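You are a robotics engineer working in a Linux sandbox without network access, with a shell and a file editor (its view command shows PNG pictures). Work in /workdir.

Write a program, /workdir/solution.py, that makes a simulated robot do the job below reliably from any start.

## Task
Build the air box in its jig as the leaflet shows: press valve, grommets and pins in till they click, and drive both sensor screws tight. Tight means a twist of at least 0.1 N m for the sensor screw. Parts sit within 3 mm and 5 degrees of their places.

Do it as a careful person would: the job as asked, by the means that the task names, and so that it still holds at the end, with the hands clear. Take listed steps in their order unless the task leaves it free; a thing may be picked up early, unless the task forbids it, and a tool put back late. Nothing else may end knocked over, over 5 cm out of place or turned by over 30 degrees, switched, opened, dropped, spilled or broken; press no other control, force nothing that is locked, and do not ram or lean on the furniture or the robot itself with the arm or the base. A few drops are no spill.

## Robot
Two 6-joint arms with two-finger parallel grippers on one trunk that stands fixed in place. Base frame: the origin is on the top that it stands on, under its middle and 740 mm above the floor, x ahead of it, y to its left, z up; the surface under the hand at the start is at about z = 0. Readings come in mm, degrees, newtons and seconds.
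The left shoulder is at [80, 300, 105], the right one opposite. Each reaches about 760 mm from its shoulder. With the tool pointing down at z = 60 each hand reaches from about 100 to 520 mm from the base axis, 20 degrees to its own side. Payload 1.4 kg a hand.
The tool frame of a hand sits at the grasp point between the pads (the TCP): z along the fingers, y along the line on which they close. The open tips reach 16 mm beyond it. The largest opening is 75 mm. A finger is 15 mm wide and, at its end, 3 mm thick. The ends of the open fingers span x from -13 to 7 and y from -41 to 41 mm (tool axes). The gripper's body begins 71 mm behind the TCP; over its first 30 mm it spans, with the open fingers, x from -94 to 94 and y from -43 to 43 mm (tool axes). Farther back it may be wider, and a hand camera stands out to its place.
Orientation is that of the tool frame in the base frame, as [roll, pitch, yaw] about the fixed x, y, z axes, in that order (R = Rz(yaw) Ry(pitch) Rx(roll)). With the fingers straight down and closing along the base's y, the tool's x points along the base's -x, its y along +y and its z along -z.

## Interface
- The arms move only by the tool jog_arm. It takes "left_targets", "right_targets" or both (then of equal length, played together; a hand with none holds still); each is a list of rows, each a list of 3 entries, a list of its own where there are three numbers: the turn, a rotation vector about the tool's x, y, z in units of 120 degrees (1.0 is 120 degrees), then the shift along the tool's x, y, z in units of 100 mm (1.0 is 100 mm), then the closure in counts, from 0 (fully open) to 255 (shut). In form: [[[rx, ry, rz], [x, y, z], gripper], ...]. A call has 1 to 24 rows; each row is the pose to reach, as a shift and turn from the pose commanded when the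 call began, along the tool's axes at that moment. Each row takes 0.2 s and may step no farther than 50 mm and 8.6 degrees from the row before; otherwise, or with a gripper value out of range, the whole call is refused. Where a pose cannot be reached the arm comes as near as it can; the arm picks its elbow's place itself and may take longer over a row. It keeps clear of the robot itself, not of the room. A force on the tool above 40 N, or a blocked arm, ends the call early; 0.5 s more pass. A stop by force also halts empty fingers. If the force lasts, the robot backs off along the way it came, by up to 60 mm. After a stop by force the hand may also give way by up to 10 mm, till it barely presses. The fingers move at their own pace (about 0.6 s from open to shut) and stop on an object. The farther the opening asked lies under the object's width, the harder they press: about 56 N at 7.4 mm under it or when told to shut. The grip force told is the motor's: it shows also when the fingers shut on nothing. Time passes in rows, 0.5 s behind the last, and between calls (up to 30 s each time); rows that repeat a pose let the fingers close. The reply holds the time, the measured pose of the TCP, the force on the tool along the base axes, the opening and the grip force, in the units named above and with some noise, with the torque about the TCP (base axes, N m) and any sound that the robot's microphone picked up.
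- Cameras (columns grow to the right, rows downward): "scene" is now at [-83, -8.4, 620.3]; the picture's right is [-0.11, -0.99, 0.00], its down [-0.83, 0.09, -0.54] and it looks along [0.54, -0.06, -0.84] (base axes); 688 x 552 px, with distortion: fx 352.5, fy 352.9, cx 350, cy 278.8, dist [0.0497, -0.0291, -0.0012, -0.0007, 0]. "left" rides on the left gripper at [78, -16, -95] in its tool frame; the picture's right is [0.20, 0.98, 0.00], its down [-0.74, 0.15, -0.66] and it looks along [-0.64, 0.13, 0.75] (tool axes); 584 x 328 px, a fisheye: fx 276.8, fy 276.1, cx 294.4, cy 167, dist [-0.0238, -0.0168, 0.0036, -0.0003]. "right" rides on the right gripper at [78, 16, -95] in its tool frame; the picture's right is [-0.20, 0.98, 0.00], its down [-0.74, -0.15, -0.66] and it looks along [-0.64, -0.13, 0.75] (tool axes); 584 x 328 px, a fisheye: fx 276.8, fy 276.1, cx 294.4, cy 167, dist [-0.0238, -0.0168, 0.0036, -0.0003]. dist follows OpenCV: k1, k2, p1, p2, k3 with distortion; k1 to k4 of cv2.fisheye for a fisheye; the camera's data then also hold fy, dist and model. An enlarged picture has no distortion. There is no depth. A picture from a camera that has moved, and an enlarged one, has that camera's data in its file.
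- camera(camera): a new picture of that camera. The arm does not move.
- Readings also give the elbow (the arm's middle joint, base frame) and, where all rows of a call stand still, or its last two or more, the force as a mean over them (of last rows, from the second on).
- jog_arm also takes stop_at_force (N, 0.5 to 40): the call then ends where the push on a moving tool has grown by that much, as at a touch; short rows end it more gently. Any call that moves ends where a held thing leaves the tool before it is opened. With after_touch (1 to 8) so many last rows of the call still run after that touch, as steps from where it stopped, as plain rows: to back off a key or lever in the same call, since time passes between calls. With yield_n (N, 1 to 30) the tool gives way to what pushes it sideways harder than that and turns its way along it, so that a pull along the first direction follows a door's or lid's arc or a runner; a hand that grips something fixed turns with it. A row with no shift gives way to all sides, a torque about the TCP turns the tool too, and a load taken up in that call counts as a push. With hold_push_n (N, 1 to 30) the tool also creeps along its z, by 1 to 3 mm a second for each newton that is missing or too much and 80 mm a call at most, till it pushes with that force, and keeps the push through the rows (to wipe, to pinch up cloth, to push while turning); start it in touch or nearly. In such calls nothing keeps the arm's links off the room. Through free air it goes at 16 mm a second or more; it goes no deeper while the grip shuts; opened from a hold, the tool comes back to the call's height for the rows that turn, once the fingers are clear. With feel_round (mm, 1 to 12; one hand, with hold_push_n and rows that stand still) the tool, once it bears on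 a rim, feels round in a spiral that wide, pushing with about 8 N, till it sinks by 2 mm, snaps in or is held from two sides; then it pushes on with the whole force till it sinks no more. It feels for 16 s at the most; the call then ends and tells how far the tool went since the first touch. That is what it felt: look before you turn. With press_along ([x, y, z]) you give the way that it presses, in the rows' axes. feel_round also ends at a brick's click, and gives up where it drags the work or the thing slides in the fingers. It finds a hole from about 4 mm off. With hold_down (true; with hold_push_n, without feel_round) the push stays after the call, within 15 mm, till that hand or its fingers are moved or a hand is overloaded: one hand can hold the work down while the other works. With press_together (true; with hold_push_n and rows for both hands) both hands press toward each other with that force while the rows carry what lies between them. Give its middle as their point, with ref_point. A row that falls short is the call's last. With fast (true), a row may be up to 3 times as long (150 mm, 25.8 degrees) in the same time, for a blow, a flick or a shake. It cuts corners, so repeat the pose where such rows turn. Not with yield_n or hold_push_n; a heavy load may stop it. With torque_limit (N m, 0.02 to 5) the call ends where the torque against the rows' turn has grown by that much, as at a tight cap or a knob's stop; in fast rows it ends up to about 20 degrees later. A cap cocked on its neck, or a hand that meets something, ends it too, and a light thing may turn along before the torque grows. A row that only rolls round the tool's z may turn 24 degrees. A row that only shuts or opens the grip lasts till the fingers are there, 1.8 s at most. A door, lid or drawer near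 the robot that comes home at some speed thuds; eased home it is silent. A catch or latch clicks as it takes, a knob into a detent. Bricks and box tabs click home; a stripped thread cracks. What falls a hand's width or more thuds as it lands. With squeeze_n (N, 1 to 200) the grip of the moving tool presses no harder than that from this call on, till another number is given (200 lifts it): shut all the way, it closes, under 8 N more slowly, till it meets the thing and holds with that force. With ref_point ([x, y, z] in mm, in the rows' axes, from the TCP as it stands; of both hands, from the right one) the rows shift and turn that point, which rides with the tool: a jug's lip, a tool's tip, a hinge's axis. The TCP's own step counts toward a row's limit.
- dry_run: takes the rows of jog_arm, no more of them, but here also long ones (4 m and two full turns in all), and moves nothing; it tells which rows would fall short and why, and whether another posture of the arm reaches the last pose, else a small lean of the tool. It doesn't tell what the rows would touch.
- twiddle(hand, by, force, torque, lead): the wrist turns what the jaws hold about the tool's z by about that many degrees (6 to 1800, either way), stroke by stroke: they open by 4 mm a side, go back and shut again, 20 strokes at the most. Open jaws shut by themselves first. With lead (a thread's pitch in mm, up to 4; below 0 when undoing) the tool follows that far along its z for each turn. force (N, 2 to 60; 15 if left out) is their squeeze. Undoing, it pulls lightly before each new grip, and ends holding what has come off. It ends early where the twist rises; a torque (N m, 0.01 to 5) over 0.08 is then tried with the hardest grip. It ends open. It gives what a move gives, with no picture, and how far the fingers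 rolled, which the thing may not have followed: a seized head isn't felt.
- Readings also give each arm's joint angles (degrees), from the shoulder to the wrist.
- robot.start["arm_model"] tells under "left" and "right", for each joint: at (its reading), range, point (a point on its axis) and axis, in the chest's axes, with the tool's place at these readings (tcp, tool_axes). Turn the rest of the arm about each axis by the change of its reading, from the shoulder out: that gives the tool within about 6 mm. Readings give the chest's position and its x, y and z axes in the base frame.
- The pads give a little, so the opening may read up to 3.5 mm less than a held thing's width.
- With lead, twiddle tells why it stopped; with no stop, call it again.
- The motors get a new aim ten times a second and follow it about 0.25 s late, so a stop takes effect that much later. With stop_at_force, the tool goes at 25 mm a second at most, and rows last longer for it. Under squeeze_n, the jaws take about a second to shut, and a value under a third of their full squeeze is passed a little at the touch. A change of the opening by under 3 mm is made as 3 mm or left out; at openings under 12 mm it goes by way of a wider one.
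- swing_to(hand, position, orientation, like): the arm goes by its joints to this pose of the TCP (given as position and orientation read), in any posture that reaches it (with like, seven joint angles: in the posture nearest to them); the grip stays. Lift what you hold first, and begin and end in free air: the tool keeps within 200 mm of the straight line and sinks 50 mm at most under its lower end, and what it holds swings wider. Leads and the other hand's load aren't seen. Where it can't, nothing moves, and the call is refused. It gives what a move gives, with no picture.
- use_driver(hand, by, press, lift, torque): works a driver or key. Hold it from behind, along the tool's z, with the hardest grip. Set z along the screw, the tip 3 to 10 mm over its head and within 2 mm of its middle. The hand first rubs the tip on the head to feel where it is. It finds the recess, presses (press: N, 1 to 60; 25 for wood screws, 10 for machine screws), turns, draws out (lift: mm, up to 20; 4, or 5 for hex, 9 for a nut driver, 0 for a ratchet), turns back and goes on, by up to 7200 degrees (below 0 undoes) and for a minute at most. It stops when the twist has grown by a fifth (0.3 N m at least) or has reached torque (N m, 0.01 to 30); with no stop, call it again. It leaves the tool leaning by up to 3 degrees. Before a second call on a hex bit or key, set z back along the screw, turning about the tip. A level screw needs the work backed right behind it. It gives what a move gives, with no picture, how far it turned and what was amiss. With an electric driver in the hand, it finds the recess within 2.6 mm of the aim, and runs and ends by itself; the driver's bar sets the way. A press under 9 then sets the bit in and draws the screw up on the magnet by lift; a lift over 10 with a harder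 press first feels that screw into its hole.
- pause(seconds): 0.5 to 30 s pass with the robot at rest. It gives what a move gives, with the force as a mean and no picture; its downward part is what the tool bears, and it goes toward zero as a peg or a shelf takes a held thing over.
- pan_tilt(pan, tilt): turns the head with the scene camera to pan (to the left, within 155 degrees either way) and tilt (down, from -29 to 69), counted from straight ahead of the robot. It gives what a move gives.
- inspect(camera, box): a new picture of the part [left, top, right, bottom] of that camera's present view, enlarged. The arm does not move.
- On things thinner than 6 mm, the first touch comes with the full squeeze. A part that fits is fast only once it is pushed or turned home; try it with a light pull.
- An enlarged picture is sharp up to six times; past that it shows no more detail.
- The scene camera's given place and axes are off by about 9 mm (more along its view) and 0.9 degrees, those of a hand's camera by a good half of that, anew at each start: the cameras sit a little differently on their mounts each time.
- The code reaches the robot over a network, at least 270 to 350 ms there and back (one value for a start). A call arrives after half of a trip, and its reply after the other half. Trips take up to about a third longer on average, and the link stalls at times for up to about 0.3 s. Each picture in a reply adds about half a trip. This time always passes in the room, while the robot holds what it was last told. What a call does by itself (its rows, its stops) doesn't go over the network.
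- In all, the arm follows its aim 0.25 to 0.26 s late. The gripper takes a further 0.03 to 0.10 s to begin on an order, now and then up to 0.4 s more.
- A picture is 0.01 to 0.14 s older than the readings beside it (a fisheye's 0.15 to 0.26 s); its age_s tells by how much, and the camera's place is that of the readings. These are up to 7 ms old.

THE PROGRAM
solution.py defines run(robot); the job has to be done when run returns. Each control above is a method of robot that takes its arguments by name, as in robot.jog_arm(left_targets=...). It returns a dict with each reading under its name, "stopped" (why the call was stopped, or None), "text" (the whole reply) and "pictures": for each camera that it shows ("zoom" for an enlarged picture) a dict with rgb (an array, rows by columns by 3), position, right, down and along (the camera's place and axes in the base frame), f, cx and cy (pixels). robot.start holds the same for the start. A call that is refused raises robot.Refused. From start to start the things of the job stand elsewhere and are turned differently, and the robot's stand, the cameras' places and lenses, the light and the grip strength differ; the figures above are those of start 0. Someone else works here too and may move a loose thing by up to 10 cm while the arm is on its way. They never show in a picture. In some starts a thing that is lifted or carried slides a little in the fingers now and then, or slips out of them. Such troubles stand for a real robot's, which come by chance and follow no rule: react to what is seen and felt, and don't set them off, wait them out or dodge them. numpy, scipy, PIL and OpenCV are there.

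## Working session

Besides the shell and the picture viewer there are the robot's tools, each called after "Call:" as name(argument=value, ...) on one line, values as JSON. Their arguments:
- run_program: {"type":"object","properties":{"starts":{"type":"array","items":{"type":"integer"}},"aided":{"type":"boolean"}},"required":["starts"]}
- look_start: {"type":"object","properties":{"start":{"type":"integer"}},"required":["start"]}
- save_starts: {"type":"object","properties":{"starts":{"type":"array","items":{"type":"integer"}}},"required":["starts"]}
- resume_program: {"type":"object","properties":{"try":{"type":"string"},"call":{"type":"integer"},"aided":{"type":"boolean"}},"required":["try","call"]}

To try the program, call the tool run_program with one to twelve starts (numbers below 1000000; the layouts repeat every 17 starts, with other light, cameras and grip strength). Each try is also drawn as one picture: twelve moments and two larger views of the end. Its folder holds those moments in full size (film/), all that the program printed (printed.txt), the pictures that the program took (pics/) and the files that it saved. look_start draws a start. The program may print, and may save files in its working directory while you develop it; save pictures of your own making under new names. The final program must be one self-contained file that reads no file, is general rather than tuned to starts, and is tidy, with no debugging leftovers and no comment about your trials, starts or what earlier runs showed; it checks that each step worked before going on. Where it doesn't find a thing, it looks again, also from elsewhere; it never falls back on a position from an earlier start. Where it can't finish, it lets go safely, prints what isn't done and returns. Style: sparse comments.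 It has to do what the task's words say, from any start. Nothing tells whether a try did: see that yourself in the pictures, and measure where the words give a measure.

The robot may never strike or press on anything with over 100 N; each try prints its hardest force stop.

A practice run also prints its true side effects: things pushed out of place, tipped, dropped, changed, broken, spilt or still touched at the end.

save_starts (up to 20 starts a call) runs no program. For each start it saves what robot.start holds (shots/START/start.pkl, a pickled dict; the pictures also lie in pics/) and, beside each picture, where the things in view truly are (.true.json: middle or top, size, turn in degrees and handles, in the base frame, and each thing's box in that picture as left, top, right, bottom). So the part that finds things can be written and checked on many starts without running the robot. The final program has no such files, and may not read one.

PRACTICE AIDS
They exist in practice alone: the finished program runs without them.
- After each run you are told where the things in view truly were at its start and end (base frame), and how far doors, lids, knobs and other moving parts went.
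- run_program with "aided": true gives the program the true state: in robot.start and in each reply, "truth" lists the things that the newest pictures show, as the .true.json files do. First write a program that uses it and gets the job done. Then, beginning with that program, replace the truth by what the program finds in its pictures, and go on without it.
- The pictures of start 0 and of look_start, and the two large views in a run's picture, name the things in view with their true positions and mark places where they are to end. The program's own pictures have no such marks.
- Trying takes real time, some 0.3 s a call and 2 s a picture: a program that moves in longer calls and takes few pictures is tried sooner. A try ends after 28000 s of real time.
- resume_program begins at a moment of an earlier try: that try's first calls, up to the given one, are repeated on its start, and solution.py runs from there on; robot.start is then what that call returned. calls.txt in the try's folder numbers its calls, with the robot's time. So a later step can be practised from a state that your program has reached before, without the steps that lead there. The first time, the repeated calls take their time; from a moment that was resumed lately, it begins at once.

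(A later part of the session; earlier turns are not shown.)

```bash
cd /workdir && cat src/h_hands.py | head -330
```

```text
# ---------------------------------------------------------------- seeing and moving with a hand

SURE = spread((.3, .3, .2, .1, .1, .1))


class Lost(Setback):
    """A part is not where it was thought to be."""

    def __init__(self, part, trouble='is not where it was'):
        super().__init__(f'the {part.kind} {trouble}')
        self.part = part


class Cramped(Setback):
    """There is no room for the hand."""


def leant(kind, T, way, tilt):
    """A part's pose T, tilted about its lower end."""
    tip = pose(SHAPES[kind].corners[:, 2].min() * UP)
    return T @ tip @ pose(R=rot(rz(way) @ (tilt, 0, 0))) @ inv(tip)


def leaning_doubt(part):
    lever = carried(-part.shape.corners[:, 2].min() * UP)
    return lever @ spread((.7, .7, 2, 4, 4, .1) if part.kind in HEADS else (2, 2, 3, 4, 4, 2)) @ lever.T


class Hunch:
    """What a held part may be off by against its seat, most of all along the camera's ray, as weighted samples."""

    def __init__(self, seat, ray, doubt, chance):
        doubt = doubt * chance.choice((1, 2), (3000, 1), p=(.8, .2))
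        self.errors = doubt * (chance.normal(0, .8, (3000, 3)) + chance.normal(0, 1.8, (3000, 1)) * ray)
        self.seat, self.weights = seat, np.full(3000, 1 / 3000)

    def best_aim(self):
        """The shift that is likeliest to find the seat, and how unsure its height is."""
        hits = distance.cdist(self.errors[:500, :2], self.errors[:, :2]) < self.seat.mouth - .3
        shares = hits[np.argmax(hits @ self.weights)] * self.weights
        error = np.average(self.errors, 0, shares)
        return -error, math.sqrt(np.average((self.errors[:, 2] - error[2]) ** 2, 0, shares))

    def enters(self, off):
        return .01 + .9 * expit((self.seat.mouth - norm((self.errors + off)[:, :2], axis=1)) / .3)

    def weigh(self, likelihoods):
        total = self.weights @ likelihoods
        self.weights = self.weights * likelihoods / total
        return total

    def felt(self, off, stop):
        """Takes in where the part came to rest; gives the chance that it is in its seat, no higher than stop."""
        heights, depth = self.errors[:, 2] + off[2], self.seat.depth

        def anywhere(low, high):
            return expit((heights - low) * 2) * expit((high - heights) * 2) / (high - low)

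        inside = self.enters(off) * anywhere(-2, stop)
        caught = .3 * np.exp(-.6 * (heights - depth) ** 2) + .3 * anywhere(stop, depth + 2) + 3e-4
        return self.weights @ inside / self.weigh(inside + (1 - .9 * self.enters(off)) * caught)


class Hand(Arm):
    """An arm that knows the bench."""

    def __init__(self, robot, name, bench):
        super().__init__(robot, name)
        self.bench, self.is_parked, self.grey = bench, False, np.zeros(3)
        self.handicap = {kind: np.zeros(len(grips.poses)) for kind, grips in GRIPS.items()}
        self.grip = self.taken = self.grip_width = self.source = None
        self.chance = np.random.default_rng(1)

    def call(self, control, **arguments):
        try:
            super().call(control, **arguments)
        except Stopped as stop:
            if self.held and 'left the tool' in str(stop):
                self.lose()
            raise

    def lose(self):
        part, self.held = self.held, None
        raise Lost(part)

    def around(self):
        """All that may hide something from the camera."""
        if self.held:
            self.held.T = self.T @ self.grip
        return self.bench.things + [Thing(fingers_shape(self.width), self.T)]

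    def load(self):
        if self.held:
            shape = self.held.shape
            return apply(self.grip, shape.points[::1 + len(shape.points) // 150])

    def high(self, azimuth):
        """A posture above all things, as near to this azimuth as the pole allows."""
        return np.array([self.side * max(self.side * azimuth, -40), -5, 85, 65, 0, 0.])

    def travel(self, goal, opening=None, then=()):
        """Goes to these readings along a way that is clear, provided that the postures then are allowed as well."""
        if np.isnan([goal, *then]).any():
            raise Setback('out of reach')
        if self.is_parked:
            self.is_parked = False
            self.play([self.high(self.q[0]), self.high(goal[0])])
        widest = max(self.width, opening or 0)
        chain = route(self, self.q, goal, self.bench.ground(self.held), widest, self.load())
        if chain is None:
            raise Setback('no clear way')
        pace = 26 if self.held and self.held.kind in LARGE else 38

        def eased(length):
            t = np.linspace(0, 1, math.ceil(length / pace + 2.5) + 1)[1:]
            ramp = min(.5, 2.5 / len(t))
            return length * np.interp(t, *zip(*[(u, np.clip(u, 0, ramp) ** 2 / (2 * ramp) + np.clip(u - ramp, 0, None)
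                                                 - np.clip(u - 1 + ramp, 0, None) ** 2 / (2 * ramp))
                                                for u in np.linspace(0, 1, 50)])) / (1 - ramp)

        path = resample(chain, eased)[0]
        self.check(np.array([*path[::-1 - len(path) // 12][::-1], *then]), widest)
        self.steer(path, rest=3, opening=opening)

    def rise(self, height):
        self.steer(climb(self, self.q, np.linspace(0, height, 5)[1:])[1:])

    def park(self):
        """Swings the arm out of the head's view."""
        if not self.held and self.squeeze > 5 and self.width > 3:
            self.let_go()
        if not self.is_parked:
            try:
                self.travel(self.high(self.q[0]))
            except Setback:
                self.rise(80)
            self.play([self.high(self.q[0]), self.high(145 * self.side), np.array([145 * self.side, 25, 60, 85, 0, 0])])
            self.is_parked = True

    def find_eye(self, views):
        """Where the camera sits on the hand, from how the open fingers show in it."""
        fingers = Thing(fingers_shape(self.width), inv(self.eye))
        fingers.cov = spread((8, 8, 12, .7, .7, .7))
        for view in views:
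            view.T = pose()
        if len(views) == 1:
            starts = []
            for depth in range(-20, 21, 4):
                fingers.T = shifted(inv(self.given_eye), inv(self.given_eye)[:3, 3] * depth / 125)
                points, tangents = views[0].visible(fingers, (), 200)
                shifts = np.c_[grid(16, 1.), np.zeros(len(grid(16, 1.)))]
                scores = views[0].scores(apply(fingers.T, points), tangents @ fingers.T[:3, :3].T, shifts, 3)
                starts.append((scores.max(), shifted(fingers.T, shifts[scores.argmax()])))
            fit_best(views[0], fingers, (), [T for _, T in sorted(starts, key=lambda s: -s[0])[:4]])
        fingers.T = pose(fingers.T[:3, 3], inv(self.given_eye)[:3, :3])
        refine([(view, fingers) for view in views], [fingers], (), (3, 2, 1.5, 1, 1))
        self.eye = inv(fingers.T)
        return views[-1].support(fingers)[0]

    def landmarks(self, view, others, unsure=()):
        return [t for t in self.bench.all(*PLATES, *LARGE) + [t for t in self.bench.fitted if t.kind == 'sensor']
                if t is not self.held and t not in unsure and len(view.visible(t, others)[0]) > 30]

    def lock_on(self, view, others, unsure):
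        """Brings the camera near to its true pose, from several starts unless one of them fits well."""
        start, results = view.T, []
        view.cov = view.cov + spread((1.5, 1.5, 1.5, .25, .25, .25))
        doubt = math.sqrt(np.linalg.eigvalsh(view.cov[3:, 3:]).max())
        for k, view.T in enumerate([start] + scattered(start, .6 * view.cov, 8)):
            marks = self.landmarks(view, others, unsure)
            if marks:
                if k:
                    aim_view(view, marks, others, 4 * doubt + .5, np.linspace(-2, 2, 5) * min(doubt, 2.5))
                refine([(view, t) for t in marks], [view], others, (8, 5, 5, 3, 3, 1.5)[2 * (doubt < .7):] + (1.5,), [start])
                scores = np.array([view.support(t, others, 1.5 + (doubt > .7)) for t in marks])
                results.append((np.average(scores[:, 0], weights=scores[:, 1] + 1) + .02 * (k == 0), view.T))
            if not results or max(r[0] for r in results) > (.65 if k > 1 else .72 if k else .85):
                break
        view.T = max(results, key=lambda r: r[0])[1] if results else start

    def locate(self, view, others, unsure=()):
        """Fits the camera and the large things in view to one another; gives those that were seen."""
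        view.T, view.cov, _ = self.camera()
        prior = view.T
        self.lock_on(view, others, unsure)
        if self.calibrated:
            self.P[self.LOCAL, self.LOCAL] += np.diag(between(prior, view.T) ** 2) / 2
        view.cov, marks = self.camera()[1], self.landmarks(view, others, unsure)
        while marks:
            free = [view] + marks
            before = [x.T for x in free]
            cov = refine([(view, t) for t in marks], free, others, means=[prior] + before[1:])
            seen = [t for t in marks if view.support(t, others)[0] > .45]
            if len(seen) == len(marks):
                self.learn(view.T, cov[:6, :6])
                for k, t in enumerate(marks, 1):
                    t.cov = cov[6 * k:6 * k + 6, 6 * k:6 * k + 6] * .9 + .1 * t.cov + .3 * SURE
                break
            for x, T in zip(free, before):
                x.T = T
            marks = seen
        view.T = self.camera()[0]
        return marks

    def outlooks(self, points, farthest):
        """Postures high over the bench, and which of the points the camera would have before it in each."""
        q = self.chance.uniform((-60, -10, 60, 35, -40, -90), (100, 50, 140, 82, 40, 90), (3000, 6)) * (self.side, 1, 1, 1, 1, 1)
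        q = q[self.bench.ground().clearance(self, q, OPEN, care=3) > 45]
        cameras = self.frames(q)[-1] @ self.eye
        p = (points - cameras[:, None, :3, 3]) @ cameras[:, :3, :3]
        return q, (norm(p[..., :2], axis=2) < .5 * p[..., 2]) & (p[..., 2] < farthest)

    def calibrate(self):
        """Looks at the large things from several postures, until the hand's true place is known."""
        views, good = [], 0
        q, shown = self.outlooks(np.vstack([apply(t.T, t.shape.points[::len(t.shape.points) // 40])
                                            for t in self.bench.all(*PLATES, *LARGE)]), 430)
        counts = np.sort(shown.sum(1))[::-1]
        q = q[np.argsort(-shown.sum(1))[:np.clip(np.sum(counts > .4 * counts[0]), 12, 150)]]
        for _ in range(9):
            gains = [np.linalg.slogdet(J @ self.P @ J.T + SURE)[1] for J in (self.model(x)[1] for x in q)]
            k = np.argmax(gains - norm(q - self.q, axis=1) / 80)
            self.travel(q[k], OPEN)
            q = np.delete(q, k, 0)
            view = self.picture(self.T[:3, 3])
            if self.find_eye(views + [view]) > .5:
                views.append(view)
                good += bool(self.locate(view, self.around()))
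            if good >= 4:
                self.calibrated = True
                return
        raise Setback(f'the {self.name} hand does not find itself in its pictures')

    def look(self, *unsure, near=None):
        """Fits the hand's place and its load's to a picture, and to an enlarged one of a small load or of a point."""
        view = self.picture(self.T[:3, 3])
        self.grey = grey_point(view, self.grey)
        if self.held and self.held.kind in SMALL:
            near = apply(self.T @ self.grip, self.held.shape.middle)
        if near is not None:
            self.locate(view, self.around(), unsure)
            view = self.picture(near, 45)
        if self.held:
            self.see_grip(view)
        self.locate(view, self.around(), unsure)
        return view

    def sweep(self, points):
        """Looks for the missing small parts at these points; gives the points that the hand cannot see."""
        q, shown = self.outlooks(points, 330)
        worth = np.ones(len(points))
        while (shown @ worth).max(initial=0) > 6 and any(map(self.bench.missing, SMALL)):
            k = np.argmax(shown @ worth / (1 + norm(q - self.q, axis=1) / 300))
            self.travel(q[k], OPEN)
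            view, others = self.look(), self.around()
            self.bench.find_table(from_above(view, coloured(view, 'mat', self.grey)))
            self.bench.find_small([view], self.picture, self.grey, others[-1:])
            worth[shown[k]] *= .4 * hidden(view.T[:3, 3], points[shown[k]], others)
            shown[k] = False
        return points[worth > 0]

    def see_grip(self, view):
        """Finds how the load sits between the fingers, starting from how it was taken."""
        part, others = self.held, self.around()
        if self.width < self.grip_width - 4.5:
            self.lose()
        if len(view.visible(part, others)[0]) < .6 * len(view.visible(part, others[-1:])[0]):
            return
        between_pads, part.T = self.T @ pose(PAD, rx(-90)), self.T @ self.taken
        before, lever, ray = part.T, carried(part.T[:3, 3] - apply(self.T, PAD)), unit(part.middle - view.T[:3, 3])
        # Seen end on, a round part shows little of how it leans.
        free = .1 if part.kind in HEADS and abs(ray @ before[:3, 2]) > .9 else 1
        part.cov = lever @ spread(np.r_[1.5, .7, 1.5, free * np.array([1.5, 3, 1.5])], self.T) @ lever.T
        starts = [before] + best_of(search(view, part, others, 3, (-3 * free, 0, 3 * free), 2, between_pads), 2)
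        support = near = fit_best(view, part, others, starts, .005)
        if support < .7:
            best, part.T = part.T, before
            turns = np.arange(-60, 61, 3 if part.kind in LARGE else 6) if free == 1 else [0]
            support = fit_best(view, part, others, best_of(search(view, part, others, 12, turns, 5, between_pads), 5))
            if support < near + .15:
                support, part.T = near, best
        if support > (.68 if part.kind in LARGE and support == near else .5):
            moved = part.middle - apply(before, part.shape.middle)
            slid = norm(np.r_[np.cross(ray, moved), between(before, part.T)[3:] / 2]) > 3.5
            if part.kind not in LARGE and not slid:
                # One picture tells little of how far away a small thing is.
                part.T = shifted(part.T, -.8 * (ray @ moved) * ray)
            self.grip = inv(self.T) @ part.T
            self.taken = self.grip if slid else self.taken
        self.around()

    def see_part(self, part):
        """Finds a loose part again near where it was; tells whether it lies much as was thought."""
        view = self.look(part, near=part.middle if part.kind == 'screw' else None)
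        others, large, before = self.around(), part.kind in LARGE, part.T
        part.cov = spread((3, 3, 1, .3, .3, 2) if large else (3, 3, .6, 1.5, 1.5, 8))
        upright = part.kind in HEADS and abs(part.T[2, 2]) > .95
        turns = [0] if upright else (-4, -2, 0, 2, 4) if large else range(-30, 31, 6)
        support = fit_best(view, part, others, best_of(search(view, part, others, 10, turns, 3), 3))
        if support < .8 and not large:
            rival, match = self.bench.match(view, part.kind, view.project(apply(before, part.shape.middle)),
                                            self.bench.ground(*self.bench.loose(*SMALL)), [t for t in others if t is not part])
            if rival > support + .05 and norm(match.middle - part.middle) < 60:
                support, part.T = rival, match.T
        if support < .5:
            part.T = before
            self.bench.mistakes.append(part.middle)
            raise Lost(part)
        if large:
            self.locate(view, others)
        return angle(part.T[:3, 2], before[:3, 2]) < 15 and norm(between(before, part.T)[:3]) < 15

    def vantage(self, part, shunned=()):
        """The cost and the readings of the best posture for seeing a part from aslant, away from the shunned places."""
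        T = pose(part.middle * (1, 1, 0) + (apply(part.T, part.shape.corners)[:, 2].max() + 30) * UP)
        costs = grip_costs(self, part.kind, T, self.bench.ground(), lift=0, grips=TOUCHES)
        tools = (T @ TOUCHES.turns[None] @ TOUCHES.poses[:, None])[np.isfinite(costs)]
        if not len(tools):
            return np.inf, None
        q, eyes = self.reach(tools), (tools @ self.eye)[:, :3, 3]
        costs = (costs[np.isfinite(costs)] / 2 + np.abs([angle(eye - part.middle, UP) - 45 for eye in eyes]) / 8
                 + norm(q - self.q, axis=1) / 150 + sum(np.maximum(90 - norm(eyes - p, axis=1), 0) / 8 for p in shunned))
        points = apply(part.T, part.shape.points[::1 + len(part.shape.points) // 60])
        points = points[points[:, 2] > part.middle[2]]
        others = [t for t in self.bench.things if t is not part]
        for k, index in enumerate(np.argsort(costs)):
            costs[index] += 8 * (hidden(eyes[index], points, others).mean() if k < 40 else 1)
        return costs.min(), q[costs.argmin()]
```

```bash
cd /workdir && cat src/h_hands.py | tail -n +331
```

```text
    def gauge(self, view, part, home, highest):
        """Fits a part that should be in its seat, be it high or leaning; tells whether it is there."""
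        before, others, round_, screw = part.T, self.around(), part.kind in HEADS, part.kind == 'screw'
        part.T, part.cov = home, spread((.5, .5, 4, 1.5, 1.5, .1) if round_ else (1.5, 1.5, 3, 1.5, 1.5, 1.5))
        heights = np.r_[0:17:1.5 if round_ else 3, -1.5:-8 * screw:-1.5]
        starts = [raised(home, height) for height in heights[heights <= highest]]
        starts += [] if round_ else best_of(search(view, part, others, 6, (-3, 0, 3), 2), 2)
        support = fit_best(view, part, others, starts, .003)
        if support < .72 and highest > 0:
            straight, found = part.T, []
            for way, tilt, height in itertools.product(
                    range(0, 360, 30), (10, 20, 30, 42) if screw else (10, 20) if round_ else (3, 6), (3.5, 9)):
                part.T = raised(leant(part.kind, home, way, tilt), height)
                found += search(view, part, others, 1.5 if round_ else 3)
            part.cov = leaning_doubt(part)
            leaning = fit_best(view, part, others, best_of(found, 6))
            support, part.T = (leaning, part.T) if leaning > support + .12 else (support, straight)
        if support > .5 and (part.kind in ('housing', 'cover') or screw and part.T[2, 2] > .99
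                             or self.bench.colour_share(view, part, self.grey, others) > .3):
            return True
        part.T = before
        return False

    def tool_for(self, part, T, G, width, push=0., lift=30., slack=3.5, like=None):
        """The best tool pose for holding a part by the grip G with the part at T; one much like a known one will do."""
        grips = Grips([(G, width, 0.)], GRIPS[part.kind].angles)
        tools = T @ grips.turns @ G
        changes = np.array([norm(between(self.T if like is None else like, tool)) for tool in tools])
        if like is not None and changes.min() < 7:
            return tools[changes.argmin()]
        costs = grip_costs(self, part.kind, T, self.bench.ground(part), push, lift, grips, slack)[0]
        if not np.isfinite(costs.min()):
            raise Cramped(f'no room for the hand at the {part.kind}')
        return tools[np.argmin(costs + changes * (.001 if like is None else .2))]

    def way_in(self, part, tool, width):
        """The tool's pose, shifted aside if need be, and the opening that keep the fingers farthest from a part."""
        spares = opening_for(part.kind, width) - width - np.array([0, 3.5, 7])
        gaps, tools, openings = map(np.array, zip(*[
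            (gap, tool @ pose((0, side * (spare / 2 - gap), 0)), width + spare)
            for spare in spares for gap in np.linspace(spare / 2, .4, 6) for side in (1, -1)]))
        ground, q = self.bench.ground(part), self.reach(tools)
        k = np.argmax(gaps - sum(9 * ~(ground.clearance(self, q, openings, care=care) > -3) for care in (0, -1)))
        return tools[k], openings[k]

    def grasp(self, part, k, slack):
        """Takes hold of a part by its k-th grip, unless it turns out to lie otherwise than planned."""
        G, width = GRIPS[part.kind].poses[k], GRIPS[part.kind].widths[k]
        tool = self.tool_for(part, part.T, G, width, slack=slack)
        above = max(30, apply(part.T, part.shape.corners)[:, 2].max() + 12 - apply(tool, TIP)[:, 2].min())
        self.travel(climb(self, self.joints(tool), [above])[1], opening_for(part.kind, width), [self.joints(tool)])
        if not self.see_part(part):
            return
        tool, opening = self.way_in(part, self.tool_for(part, part.T, G, width, slack=slack, like=tool), width)
        self.line(raised(tool, above - 16), opening=opening)
        self.settle(raised(tool, above - 16), weights=np.diag([1, 1, .3, .3, .3, .3]), within=1, tries=2)
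        self.line(tool, 7)
        for within, tries in ((0, 0), (1, 2), (2.5, 2)):
            if self.settle(tool, weights=np.diag([1, 1, 1, .3, .3, .3]), within=within, tries=tries) > 9:
                self.rise(above)
                raise Cramped(f'the fingers do not get round the {part.kind}')
        off = between(inv(G), inv(self.T) @ tool @ inv(G)) * (1, 0, 1, 0, 1, 0)
        self.shut()
        if not width - 4 < self.width < width + 3:
            self.let_go()
            raise Lost(part)
        self.held, self.grip_width, self.source = part, width, part.T
        self.grip = self.taken = nudged(inv(G), off)

    def lift(self):
        """Lifts the held part, but puts it back if the box comes up with it."""
        part, tool = self.held, self.T
        self.rise(28)
        view = self.look()
        if part.kind in HEADS and self.source[2, 3] > 22 and self.bench.box_is_off(view, self.around()):
            self.line(tool, 4, free=False)
            self.let_go()
            raise Setback(f'the {part.kind} sticks in the box')

    def shut(self):
        """Shuts the fingers; their knock on a thin wall may stop the call."""
        try:
            self.fingers(0)
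        except Stopped:
            self.fingers(0)

    def let_go(self, rise=30):
        part, self.held = self.held, None
        if part:
            part.T = self.T @ self.grip
        self.bench.jostle()
        self.open_up(max(self.width + 7, 12))
        self.rise(rise)

    def set_down(self, T):
        part = self.held
        tool = self.tool_for(part, T, inv(self.grip), self.grip_width)
        self.travel(self.joints(raised(tool, 22)), then=[self.joints(tool)])
        self.look()
        tool = self.tool_for(part, T, inv(self.grip), self.grip_width, like=tool)
        self.line(raised(tool, 5), 8)
        self.settle(raised(tool, 5), weights=np.diag([.3, .3, 1, .4, .4, .1]), within=1, tries=2)
        self.line(raised(tool, -1), 3)
        self.let_go()
        part.T = T

    def insert(self, host, seat, goal):
        """Feels the held part into its seat, presses it as hard as the grip allows and lets go; tells whether it clicked."""
        part, place, self.sounds = self.held, inv(host.T) @ goal, ''
        tool = self.tool_for(part, goal, inv(self.grip), self.grip_width, seat.push, seat.lift)
        self.travel(self.joints(raised(tool, seat.lift)), then=[self.joints(tool)])
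        for doubt in (1, 1.4, 1.8):
            for first in (True, False):
                self.look()
                tool = self.tool_for(part, host.T @ place, inv(self.grip), self.grip_width, lift=seat.depth + 3, like=tool)
                if first:
                    self.line(raised(tool, seat.depth + 7), 8)
            if self.feel_way(tool, seat, host.T[:3, 1] * (-1 if seat.at[1] > 0 else 1), doubt):
                self.let_go(min(seat.lift + 10, 30))
                return self.clicked
            self.bench.jostle()
            self.line(raised(tool, seat.depth + 9), free=False)
        raise Setback(f'the {part.kind} does not go in')

    def set_right(self, seat, home):
        """Stands the held part upright in the seat in which it leans, presses it and lets go; tells whether it clicked."""
        T, self.sounds = self.T @ self.grip, ''
        tool = pose(home[:3, 3], turn_onto(T[:3, 2], UP) @ T[:3, :3]) @ inv(self.grip)
        head = apply(self.grip, TOPS[seat.kind])
        with suppress(Stopped):
            self.line(raised(tool, T[2, 3] - home[2, 3]), 1.5, free=False,
                      push=wind_up(self.frames(self.q), -3 * unit(T[:3, 2] * (1, 1, 0)), apply(self.T, head)))
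            self.line(raised(tool, T[2, 3] - home[2, 3]), free=False)
            self.press(tool, head, 21)
        self.let_go()
        return self.clicked

    def feel_way(self, tool, seat, inward, doubt):
        """Tries the held part at the likeliest places round the tool's pose at home; tells whether it went in.

        Where the picture leaves its height open, a long shank first touches the face beside the hole.
        """
        tip = apply(self.grip, (0, 0, self.held.shape.corners[:, 2].min()))
        hunch = Hunch(seat, tool[:3, :3] @ unit(tip - self.eye[:3, 3]), doubt, self.chance)
        small, screw, top = seat.kind in SMALL, seat.kind == 'screw', -math.inf

        def off():
            return apply(self.T, tip) - apply(tool, tip) + .6 * UP

        for attempt in range(8):
            shift, unsure = hunch.best_aim()
            beside = not attempt and (screw or seat.kind == 'pin' and unsure > 1.2)
            aim = shifted(tool, shift + beside * 6.5 * inward)
            if seat.kind == 'housing':
                self.cant_in(aim, seat.depth)
            else:
                self.tap(aim, tip, seat.depth, unsure)
            tapped = off()
            if beside:
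                self.stir(aim, tip, 1, 2.5, 0)
            for turn in range(6 * (not beside)):
                if not small and off()[2] - shift[2] < seat.depth - (4 if turn else 2):
                    with suppress(Stopped):
                        self.line(raised(aim, -1), 5, free=False)
                height = off()[2] - shift[2]
                if not small and height < min(seat.stop, 5):
                    break
                self.stir(aim, tip, np.clip(height + 1.5, 1, 4 if screw else 7), 2.5 * small, 1.5 if seat.push else 1.1)
                now = off()[2] - shift[2]
                if self.clicked or now < min(1.2, seat.stop / 2) or now > height - 2 and (turn or seat.push or now > seat.depth - 2):
                    break
            likely = hunch.felt(off(), seat.stop)
            if seat.push and likely > .15 and not self.clicked:
                if not self.press(aim, tip, seat.push) and likely < .5:
                    return False
            top = max(top, off()[2])
            if self.clicked or likely > (.9 if seat.kind == 'sensor' else .5) and (not screw or top - off()[2] > seat.depth - .8):
                return True
            hunch.weigh(1 - .9 * np.maximum(hunch.enters(tapped), hunch.enters(shift) * (not beside)))
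        return False

    @property
    def clicked(self):
        return bool(re.search('snap|click', self.sounds))

    def tap(self, tool, tip, depth, unsure):
        """Brings the held part over the mouth of its seat, and lowers it a little way in with one joint alone."""
        kind, over = self.held.kind, 4 + 1.3 * unsure
        q = self.joints(raised(tool, depth - 1))
        rate = jacobian(self.frames(q), apply(tool, tip))[2, 1]
        above = self.model(q + (0, over / rate, 0, 0, 0, 0))[0]
        self.line(above, 4, free=self.T[2, 3] > above[2, 3] - 2)
        self.settle(above, tip, np.diag([1, 1, .25, 1, 1, 1.3] if kind in LARGE else [1, 1, .25, .2, .2, .02 if kind in HEADS else .4]),
                    .6, 4)
        sink = (apply(tool, tip)[2] + depth - 4.5 - .7 * unsure - apply(self.T, tip)[2]) / rate
        with suppress(Stopped):
            self.steer([self.q + (0, sink * k / 4, 0, 0, 0, 0) for k in (1, 2, 3, 4)], free=False)

    def cant_in(self, tool, depth):
        """Lowers a held box corner first between its stops, pushes it into that corner and levels it."""
        box = tool @ self.grip

        def canted(x, y, share=1.):
            return box @ pose(R=rot((-5 * share * y, 3 * share * x, 0))) @ inv(self.grip)

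        corner = max(itertools.product((-1, 1), repeat=2),
                     key=lambda c: min(leeway(self.reach(raised(canted(*c), depth + 12))), 10) + 4 * self.chance.random())
        way = box[:3, :2] @ corner
        above = shifted(canted(*corner), (depth + 12) * UP - 4.5 * way)
        self.line(above, 4)
        self.settle(above, self.grip[:3, 3], np.diag([1, 1, .25, 1, 1, 1.3]), 1, 3)
        push = wind_up(self.frames(self.q), way, box[:3, 3])
        with suppress(Stopped):
            self.line(raised(above, -15), 4, free=False)
            self.line(shifted(canted(*corner), (depth - 4) * UP + 2 * way), 1.5, free=False, push=push)
            self.line(shifted(tool, (depth - 9) * UP + 1.5 * way), 1, free=False, push=push)

    def stir(self, tool, tip, sink, force, sway):
        """Lowers a point of the tool and bears down on it, while a sideways force goes round to free it from edges."""
        point = apply(self.T, tip)
        start = shifted(tool, point - apply(tool, tip))
        path = [self.joints(raised(start, -sink * min(k / 8, 1))) for k in range(1, 12)]
        forces = [rz(50 * k) @ (sway * (k < 9), 0, -force) for k in range(11)]
        with suppress(Stopped):
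            self.steer(path, rest=1, free=False, push=wind_up(self.frames(self.q), np.array(forces), point))

    def press(self, tool, tip, most, drift=9):
        """Pushes a point of the tool down, harder and harder, until something clicks; tells whether it kept its footing."""
        point, home = apply(self.T, tip), apply(tool, tip)
        q = self.joints(shifted(tool, point - home - np.clip(point[2] - home[2], 0, 6) * UP))
        with suppress(Stopped):
            for force in np.linspace(0, most, math.ceil(most / 7) + 1)[1:]:
                self.steer([q], rest=3, free=False, push=wind_up(self.frames(q), -force * UP, point))
                now = apply(self.T, tip)
                footing = norm((now - point)[:2]) < drift and now[2] > home[2] - 7 - .45 * force
                if self.clicked or not footing:
                    return self.clicked or footing
        return True

    def touch_for(self, part, force):
        """The cost and the pose of the shut fingers for pressing on a part's top."""
        T = pose(apply(part.T, TOPS[part.kind]))
        costs = grip_costs(self, part.kind, T, self.bench.ground(), force, 15, TOUCHES, 2.5)
        k, s = np.unravel_index(costs.argmin(), costs.shape)
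        return costs[k, s], T @ TOUCHES.turns[s] @ TOUCHES.poses[k]

    def push_down(self, part, force, high):
        """Presses a part that stands this high with the shut fingers; tells whether it clicked."""
        tool = self.touch_for(part, force)[1]
        tip, self.sounds = apply(inv(tool) @ part.T, TOPS[part.kind]), ''
        self.travel(self.joints(raised(tool, 14)), 0, [self.joints(tool)])
        self.look()
        self.line(raised(tool, 4), 6)
        self.settle(raised(tool, 4), tip, np.diag([1, 1, .3, .1, .1, .1]), .8, 3)
        self.line(raised(tool, -2.5), 3, free=False)
        if part.kind != 'pin' or high > 7.5:
            self.stir(tool, tip, 2, 4, 1.5)
        self.press(raised(tool, -high - 1), tip, force, 5)
        self.bench.jostle()
        self.steer([self.q], rest=0, free=False)
        self.rise(25)
        return self.clicked

    def turn_screw(self, cover, hole, tools, height, turn, push, firm):
        """Turns a screw whose head is this high over the flange, stroke by stroke; tells whether its twist got firm."""
        tools, middle = inv(cover.T) @ tools, len(tools) // 2
        self.travel(climb(self, self.joints(cover.T @ tools[middle]), [height + 16])[1], ROUND_SCREW)
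        self.look(near=apply(cover.T, (*hole, FLANGE)))
        tools, foot = cover.T @ tools, apply(cover.T, (*hole, FLANGE))
        self.line(raised(tools[middle], height + 7))
        self.settle(raised(tools[middle], height + 7), apply(inv(tools[middle]), foot), np.diag([1, 1, .3, .3, .3, .1]), .6, 4)
        steps = np.linspace(0, len(tools) - 1, math.ceil(len(tools) / 1.75)).round().astype(int)
        level = np.array([self.joints(T) for T in tools[steps]])
        rates = np.array([[self.joints(shifted(T, v)) for T in tools[steps]] for v in np.eye(3)]) - level
        bear = np.array([wind_up(self.frames(q), -push * UP, foot) for q in level])
        fix, trim, idle, twists, misses = np.zeros(3), 0, None, np.zeros(5), 0
        try:
            while turn > 0 and misses < 3:
                # A sinking screw would drag the tips onto the flange; a seated one is gripped as deep as can be,
                # in short strokes that end well clear of the sensor.
                low, seated = height < 4.2, twists.max() > firm
                aim = (trim + (-.3 if seated else max(height - 1.8, min(height + .7, 1.4)))) * UP
                last = min(round(.65 * (len(steps) - 1)), 4) if seated else len(steps) - 1
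                path = level + np.tensordot(aim + fix, rates, 1)
                lifted = path + (2.5 * low + 1.5 * seated) * rates[2]
                if idle is None:
                    self.steer([lifted[len(path) // 2]], free=False)
                    self.stroke(lifted[len(path) // 2:], ROUND_SCREW)
                    idle = self.twist
                here = np.argmin(norm(path - self.q, axis=1))
                self.stroke([path[here], *lifted[:here][::-1], path[0]], ROUND_SCREW)
                off = apply(self.T @ inv(tools[0]), foot) - foot
                fix = np.clip(fix - .5 * (off - aim), (-2, -2, low - 2), 2)
                if off[2] > height + trim + 1.8:
                    with suppress(Stopped):
                        self.settle(raised(tools[0], height + trim + .8), apply(inv(tools[0]), foot),
                                    np.diag([.6, .6, 1, .1, .1, .05]), .8, 2)
                if self.stroke(path[:last + 1], 0, bear[1:last + 1] * (not low)) and 7 < self.width < 11.5:
                    twists = np.r_[twists[1:], (self.twist - idle) * (height < 2)]
                    height, misses = max(0, height - STROKE_STEP * steps[last] / 360), 0
                else:
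                    trim, misses = trim + (.7 if self.width > 7 else -.7), misses + 1
                turn = min(turn, 280 if seated and not height else math.inf) - STROKE_STEP * steps[last]
                if np.sum(twists > firm) == 4:
                    return True
            return False
        finally:
            self.open_up(ROUND_SCREW)
            self.rise(20)

    def stroke(self, path, opening, push=0.):
        """Sets the fingers to an opening at the first posture, then follows the rest; tells whether it got through."""
        aims = list(np.array(path[1:]) + [self.lag(way) for way in ways_along(path)] + push)
        with suppress(Stopped):
            self.play([path[0] + self.lag(0)] * 2 + aims + aims[-1:] * 2, [min(self.opening, opening)] + [opening] * (len(aims) + 3))
            return True
```

```bash
cd /workdir && cat src/g_find.py
```

```text
# ---------------------------------------------------------------- what is on the bench

MAT = np.array([-.38, -.15, 0], np.float32)
# Ranges of red and of blue against green, and of brightness against the mat, all on a log scale.
GREY = (-.14, .14), (-.14, .14)
COLOURS = dict(
    **dict.fromkeys(PLATES, (*GREY, (.15, 9))), housing=(*GREY, (-9, -.6)), cover=(*GREY, (-.6, .05)),
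    filter=((.1, 9), (-9, -.2)), sensor=((-9, -.12), (.12, 9)), grommet=((.42, 9), (-.55, .1)),
    valve=((-9, -.5), (-9, -.36)), pin=((-.15, .42), (-9, -.6)), screw=GREY, mat=((-.62, -.17), (-.33, 0)))
SPOTS = np.stack(np.meshgrid(*[np.arange(2, n, 4.) + c for n, c in zip(CELLS, CORNER)], [0.], indexing='ij'), -1)[:, :, 0]


def tints(view):
    levels = np.log(cv2.blur(view.rgb, (3, 3)) + np.float32(4))
    return np.dstack([levels[..., 0] - levels[..., 1], levels[..., 2] - levels[..., 1], levels.mean(2)])


def grey_point(view, otherwise=(0, 0, 0)):
    """What grey of the mat's brightness looks like in a picture that shows much of the mat."""
    tint = tints(view)
    green = (tint[..., 0] < -.17) & (tint[..., 1] > -.4) & (tint[..., 1] < .1) & (tint[..., 2] > 4.2)
    return np.median(tint[green], 0) - MAT if green.mean() > .03 else np.array(otherwise)


def coloured(view, kind, grey):
    tint = tints(view) - grey
    return np.all([(tint[..., k] > low) & (tint[..., k] < high) for k, (low, high) in enumerate(COLOURS[kind])], 0)


def widened(mask, pixels):
    return cv2.dilate(mask.astype(np.uint8), np.ones((2 * round(pixels) + 1,) * 2)) > 0


def marked(view, kind, grey, others):
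    """The pixels that look like a kind of small part. Bare metal also has to show edges that nothing known accounts for."""
    mask = coloured(view, kind, grey)
    if kind == 'screw':
        scale, known = view.scale(view.ground(view.size / 2)), np.zeros_like(mask)
        for thing in others:
            u, v = view.project(apply(thing.T, view.visible(thing, others, 5000)[0])).round().astype(int).T
            known[v, u] = True
        mask &= widened((view.edge_distances().min(0) == 0) & ~widened(known, 1.6 * scale), 1.5 * scale)
    return mask


def from_above(view, mask, height=0.):
    """A mask of the picture laid on the spots of the bench."""
    return cv2.remap(mask.astype(np.uint8), view.project(SPOTS + height * UP).astype(np.float32), None, cv2.INTER_NEAREST)


def peaks(values, radius, least):
    values = values.astype(np.float32)
    while values.max() > least:
        row, column = np.unravel_index(values.argmax(), values.shape)
        yield row, column
        cv2.circle(values, (int(column), int(row)), math.ceil(radius), 0, -1)


def doubt(kind):
    """How far a thing that was found by a coarse search may be off."""
    return spread((8, 8, 8, .7, .7, 2) if kind in PLATES else (4, 4, 1.5, .4, .4, 2) if kind in LARGE else (3, 3, .6, 2.5, 2.5, 8))


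class Head:
    """The scene camera."""

    def __init__(self, robot):
        self.robot, self.lens = robot, robot.start['pictures']['scene']
        self.size, self.mount, self.T = np.array(self.lens['rgb'].shape[1::-1]), pose(), None

    def picture(self, centre=None, radius=0.):
        low, high = 0 * self.size, self.size
        if centre is not None:
            p = apply(inv(self.T), centre)
            half = self.size / 2 * np.clip(2 * self.lens['f'] * radius * norm(p) / p[2] ** 2 / self.size[1], 1 / 6, 1)
            middle = np.clip((self.lens['cx'], self.lens['cy']) + self.lens['f'] * p[:2] / p[2], half, self.size - half)
            low, high = middle - half, middle + half
        zoom = self.robot.inspect(camera='scene', box=np.r_[low, high].tolist())['pictures']['zoom']
        self.T = camera_pose(zoom) @ self.mount
        return View(zoom, self.T)


class Bench:
    """The things on the bench, and where it is bare or taken up by something else."""

    def __init__(self, robot):
        self.head = Head(robot)
        self.things = [Thing(SHAPES['pole'], pose(), 'pole')]
        self.things += [Thing(SHAPES['base'], pose((60, 300 * side, 0), rz(90 - 90 * side)), 'base') for side in (1, -1)]
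        self.unknown, self.mat = np.zeros(CELLS, np.float32), np.zeros(SPOTS.shape[:2], bool)
        self.table, self.fitted, self.mistakes = self.mat, [], []

    def all(self, *kinds):
        return [t for t in self.things if t.kind in kinds]

    def one(self, kind):
        return self.all(kind)[0]

    def loose(self, *kinds):
        return [t for t in self.all(*kinds) if t not in self.fitted]

    def missing(self, kind):
        return max(0, COUNTS.get(kind, 1) - len(self.all(kind)))

    def ground(self, *without, extra=()):
        return Ground([t for t in [*self.things, *extra] if t not in without], self.unknown)

    def jostle(self):
        """The box has some play in the jig."""
        for part in set(self.fitted) & set(self.all(*LARGE, 'sensor')):
            part.cov = part.cov + spread((.7, .7, .1, .05, .05, 40 / part.shape.radius))

    def box_is_off(self, view, others):
        """Whether a picture that ought to show the box in its jig doesn't."""
        scores = [view.support(t, others, 2.5) for t in self.fitted if t.kind in ('housing', 'cover')]
        return max((support for support, count in scores if count > 60), default=1) < .45

    def on_table(self, points):
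        row, column = np.clip((points[..., :2] - CORNER) // 4, 0, np.array(self.table.shape) - 1).astype(int).T
        return self.table[row, column]

    def survey(self):
        """Checks the loose things from the head and looks for those that are missing."""
        wide = self.head.picture()
        grey = grey_point(wide)
        mat = from_above(wide, coloured(wide, 'mat', grey) & (tints(wide)[..., 2] > grey[2] - .7))
        self.find_table(mat)
        if not self.all(*PLATES):
            self.find_plates(wide, grey)
        for kinds in (LARGE, SMALL):
            for part in self.loose(*kinds):
                if not self.still_there(self.head.picture(part.middle, part.shape.radius + 15), part, grey):
                    self.things.remove(part)
            for kind in set(kinds) & set(LARGE):
                if self.missing(kind):
                    self.find_large(wide, kind, grey)
        self.mat, self.unknown = (mat > 0) & self.table, 0 * self.unknown
        self.find_small(self.tiles(wide), self.head.picture, grey, skip=[
            p for p in self.mistakes if sum(norm(p - other) < 8 for other in self.mistakes) > 1])
        self.find_unknown(wide)

    def find_table(self, mat):
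        _, labels, stats, _ = cv2.connectedComponentsWithStats(cv2.morphologyEx(mat, cv2.MORPH_OPEN, np.ones((7, 7))))
        cells = np.argwhere((stats[labels, cv2.CC_STAT_AREA] > 1500) & (labels > 0))[:, ::-1].astype(np.int32)
        if len(cells):
            self.table = self.table | (cv2.fillConvexPoly(0 * mat, cv2.convexHull(cells), 1) > 0)

    def find_unknown(self, wide):
        """Whatever else stands ahead on the bench counts as tall."""
        other = self.table & ~self.mat & (from_above(wide, ~widened(wide.covered(self.things), 2)) > 0) & (SPOTS[..., 0] > 300)
        other = cv2.morphologyEx(other.astype(np.uint8), cv2.MORPH_OPEN, np.ones((11, 11)))
        heights = np.minimum(16 * cv2.distanceTransform(other, cv2.DIST_L2, 3), 280)
        self.unknown = cv2.resize(heights, tuple(CELLS[::-1].tolist()))

    def find_plates(self, wide, grey):
        """Finds the fixed plates, and from them and the arms' feet how the camera sits on the head."""
        given, bases, results = wide.T @ inv(self.head.mount), self.all('base'), []
        wide.cov = spread((8, 8, 18, .8, .8, .8), given)
        for wide.T in [given @ pose(depth * UP) for depth in sorted(range(-42, 43, 7), key=abs)] + scattered(given, wide.cov, 20):
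            aim_view(wide, bases, self.things, 3.5, (-1, 0, 1))
            refine([(wide, base) for base in bases], [wide], self.things, (4, 3, 2, 1.5, 1), [given])
            results.append((np.mean([wide.support(base, self.things)[0] for base in bases]), wide.T))
            if results[-1][0] > .93:
                break
        wide.T = best_of(results, 1)[0]
        self.head.mount = inv(given) @ wide.T
        for kind in PLATES:
            self.find_large(wide, kind, grey)
        plates = self.all(*PLATES)
        if self.missing('jig'):
            self.things = [t for t in self.things if t not in plates]
            raise Setback('the jig is not in view')
        for plate in plates:
            plate.T = pose(wide.ground(wide.project(plate.T[:3, 3])), rz(heading(plate.T[:3, 0])))
            plate.cov = spread((8, 8, .02, .01, .01, 2))
        refine([(wide, t) for t in plates + bases], [wide] + plates, self.things, means=[given] + [t.T for t in plates])
        self.head.mount = inv(given) @ wide.T
        pairs = [(self.head.picture(t.middle, t.shape.radius + 10), t) for t in plates + bases]
        views = [wide] + [view for view, _ in pairs]
        refine(pairs, [views] + plates, self.things, means=[given] + [t.T for t in plates])
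        self.head.mount = inv(given) @ wide.T
        for plate in plates:
            plate.cov = spread((1.2, 1.2, .3, .1, .1, .3))

    def find_large(self, wide, kind, grey):
        shape, ground, results = SHAPES[kind], self.ground(), []
        mask = from_above(wide, coloured(wide, kind, grey) & ~wide.covered(self.all(*PLATES, *LARGE) if kind in PLATES else []),
                          shape.middle[2])
        density = cv2.blur(np.float32(mask * self.table * (SPOTS[..., 0] > 120) * (SPOTS[..., 0] < 680)), (27, 27))
        for cell in itertools.islice(peaks(density, 24, .25), 6):
            thing = Thing(shape, kind=kind)
            thing.cov, found = doubt(kind), []
            for level in {0, min(12, ground.height(SPOTS[cell]))}:
                thing.T = shifted(RESTS[kind][0], SPOTS[cell] + level * UP)
                found += search(wide, thing, self.things, 45, range(0, 360, 5), 4)
            results.append((fit_best(wide, thing, self.things, best_of(found, 6)), thing))
        for _, thing in sorted(results, key=lambda r: -r[0])[:2]:
            view = self.head.picture(thing.middle, shape.radius + 15)
            flipped = thing.T @ pose(R=rz(180))
            found = [c for thing.T in (thing.T, flipped) for c in search(view, thing, self.things, 14, (-3, 0, 3), 2)]
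            support = fit_best(view, thing, self.things, best_of(found, 4))
            if support > .5:
                thing.cov = spread((1.5, 1.5, .8, .3, .3, .7))
                return self.things.append(thing)

    def still_there(self, view, part, grey):
        support, count = view.support(part, self.things, 3)
        if count < 30:
            return True
        before, cov, part.cov = part.T, part.cov, doubt(part.kind)
        support = fit_best(view, part, self.things, best_of(search(view, part, self.things, 5), 1))
        part.cov = cov
        if norm(between(before, part.T)) < 3:
            part.T = before
        return support > .5 and (part.kind in LARGE or self.colour_share(view, part, grey, self.things) > .3)

    def tiles(self, wide):
        """Enlarged pictures that cover the part of the bench within reach."""
        spots = SPOTS[self.table][::7]
        spots = spots[(norm(np.abs(spots[:, :2]) - (60, 300), axis=1) < 620) & (spots[:, 0] > 20) & (spots[:, 0] < 660)]
        spots = spots[wide.inside(wide.project(spots), 20)]
        while len(spots) > 40:
            shares = wide.project(spots) / self.head.size
            inside = distance.cdist(shares, shares[::5], 'chebyshev') < 1 / 7.5
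            centre = spots[::5][inside.sum(0).argmax()]
            p = apply(inv(wide.T), centre)
            view = self.head.picture(centre, self.head.size[1] / 6 / wide.scale(centre) * p[2] / norm(p))
            spots = spots[~view.inside(view.project(spots), 25) & ~inside[:, inside.sum(0).argmax()]]
            view.maps.clear()
            yield view

    def find_small(self, views, closer, grey, fingers=(), skip=(), on=None):
        """Looks for the missing small parts in these views, or only on one thing; closer gives a view of one place."""
        views = list(views) if any(map(self.missing, SMALL)) else []
        ground = self.ground(*self.all(*SMALL))
        for kind in filter(self.missing, SMALL):
            others, radius = [*self.things, *fingers], SHAPES[kind].radius
            seeds = sorted((s for view in views for s in self.seeds(view, kind, grey, ground, others, on)), key=lambda s: -s[0])
            tried, found = [], []
            for _, point in seeds:
                if sum(s > (.62 if kind == 'screw' else .72) for s, _ in found) >= self.missing(kind) or len(tried) > 15:
                    break
                if all(norm(point - p) > .8 * radius for p in [*tried, *skip, *[t.middle for _, t in found]]):
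                    tried.append(point)
                    view = closer(point, radius + 25)
                    support, thing = self.match(view, kind, view.project(point), ground, others)
                    support += .15 * bool(on)
                    rivals = [f for f in found if thing.overlaps(f[1])]
                    if (support > max([.5] + [s for s, _ in rivals]) and not any(map(thing.overlaps, self.all(*SMALL)))
                            and self.colour_share(view, thing, grey, others) > .3):
                        found = [f for f in found if f not in rivals] + [(support, thing)]
            self.things += best_of(found, self.missing(kind))

    def seeds(self, view, kind, grey, ground, others, on):
        """Points where a part of this kind may lie, each with its promise."""
        shape, rest = SHAPES[kind], RESTS[kind][0]
        scale = view.scale(on.middle if on else view.ground(view.size / 2))
        mask = np.float32(marked(view, kind, grey, others) & ~widened(view.covered(self.all(*SMALL, 'base', 'pole')), scale))
        if on:
            mask *= view.covered([on])
        elif kind == 'screw':
            mask *= 1 - .5 * view.covered(self.all(*LARGE))
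            known = coloured(view, 'mat', grey) | view.covered(self.all(*PLATES, *LARGE))
            mask *= cv2.blur(np.float32(known), (round(40 * scale),) * 2) > .75
        size = shape.radius * scale
        near, far = (cv2.GaussianBlur(mask, (0, 0), k * size) for k in (.5, 1.3))
        for row, column in itertools.islice(peaks(near - 1.3 * far, size, .06), 25):
            place = self.lying_at(view, (column, row), rest, shape, ground)[0]
            thing = Thing(shape, shifted(rest, place))
            if self.on_table(place) and 10 < place[0] < 680 and place[2] < 170 and norm(np.abs(place[:2]) - (60, 300)) < 670:
                score = search(view, thing, others, .5 * shape.radius, range(0, 360, 24))[0][0] if kind == 'screw' else 0
                yield score + (near - 1.3 * far)[row, column] - .012 * min(place[2], 25), thing.middle
        view.maps.clear()

    @staticmethod
    def lying_at(view, pixel, rest, shape, ground):
        """The places on which a resting thing shows at a pixel, the lowest first."""
        levels = np.arange(0, np.clip(view.T[2, 3] - 60, 1, 170))
        places = np.array([view.ground(pixel, level + apply(rest, shape.middle)[2]) for level in levels])
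        places[:, 2] = ground.height(places)
        gaps = levels - places[:, 2]
        borne = np.abs(gaps) < .8
        borne[1:] &= ~borne[:-1]
        borne &= levels >= levels[gaps < -8].max(initial=0) - 8
        return places[borne][:3] if borne.any() else places[[np.abs(gaps).argmin()]]

    def match(self, view, kind, pixel, ground, others):
        """The likeliest pose of a small part that shows near a pixel, and how well the picture bears it out."""
        thing, results = Thing(SHAPES[kind], kind=kind), []
        thing.cov = doubt(kind)
        for reach in (.7, .35):
            starts = []
            for rest in RESTS[kind]:
                turns = [0] if kind in HEADS and abs(rest[2, 2]) > .95 else range(0, 360, 12)
                for place in self.lying_at(view, pixel, rest, thing.shape, ground):
                    thing.T = shifted(rest, place)
                    found = search(view, thing, others, reach * thing.shape.radius, turns, 3)
                    starts += [(score - .15 * k, T) for k, (score, T) in enumerate(found)]
            for T in best_of(starts, 10):
                support = fit_best(view, thing, others, [T])
                shown = len(view.visible(thing, others)[0]) / (len(view.visible(thing, border=-999)[0]) + 1)
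                points = apply(thing.T, thing.shape.points)
                astray = abs(np.percentile(ground.height(points) - points[:, 2], 98)) > 3.5
                results.append((support * min(1, .3 + shown) - .08 * astray - .002 * thing.middle[2], thing.T))
            support, thing.T = max(results, key=lambda r: r[0])
            pixel = view.project(thing.middle)
            if support < .35:
                break
        return support, thing

    @staticmethod
    def colour_share(view, thing, grey, others):
        points = apply(thing.T, .75 * view.visible(thing, others)[0] + .25 * thing.shape.middle)
        u, v = np.clip(view.project(points).round().astype(int), 0, view.size - 1).T
        return marked(view, thing.kind, grey, [t for t in others if t is not thing])[v, u].sum() / max(len(u), 20)
```

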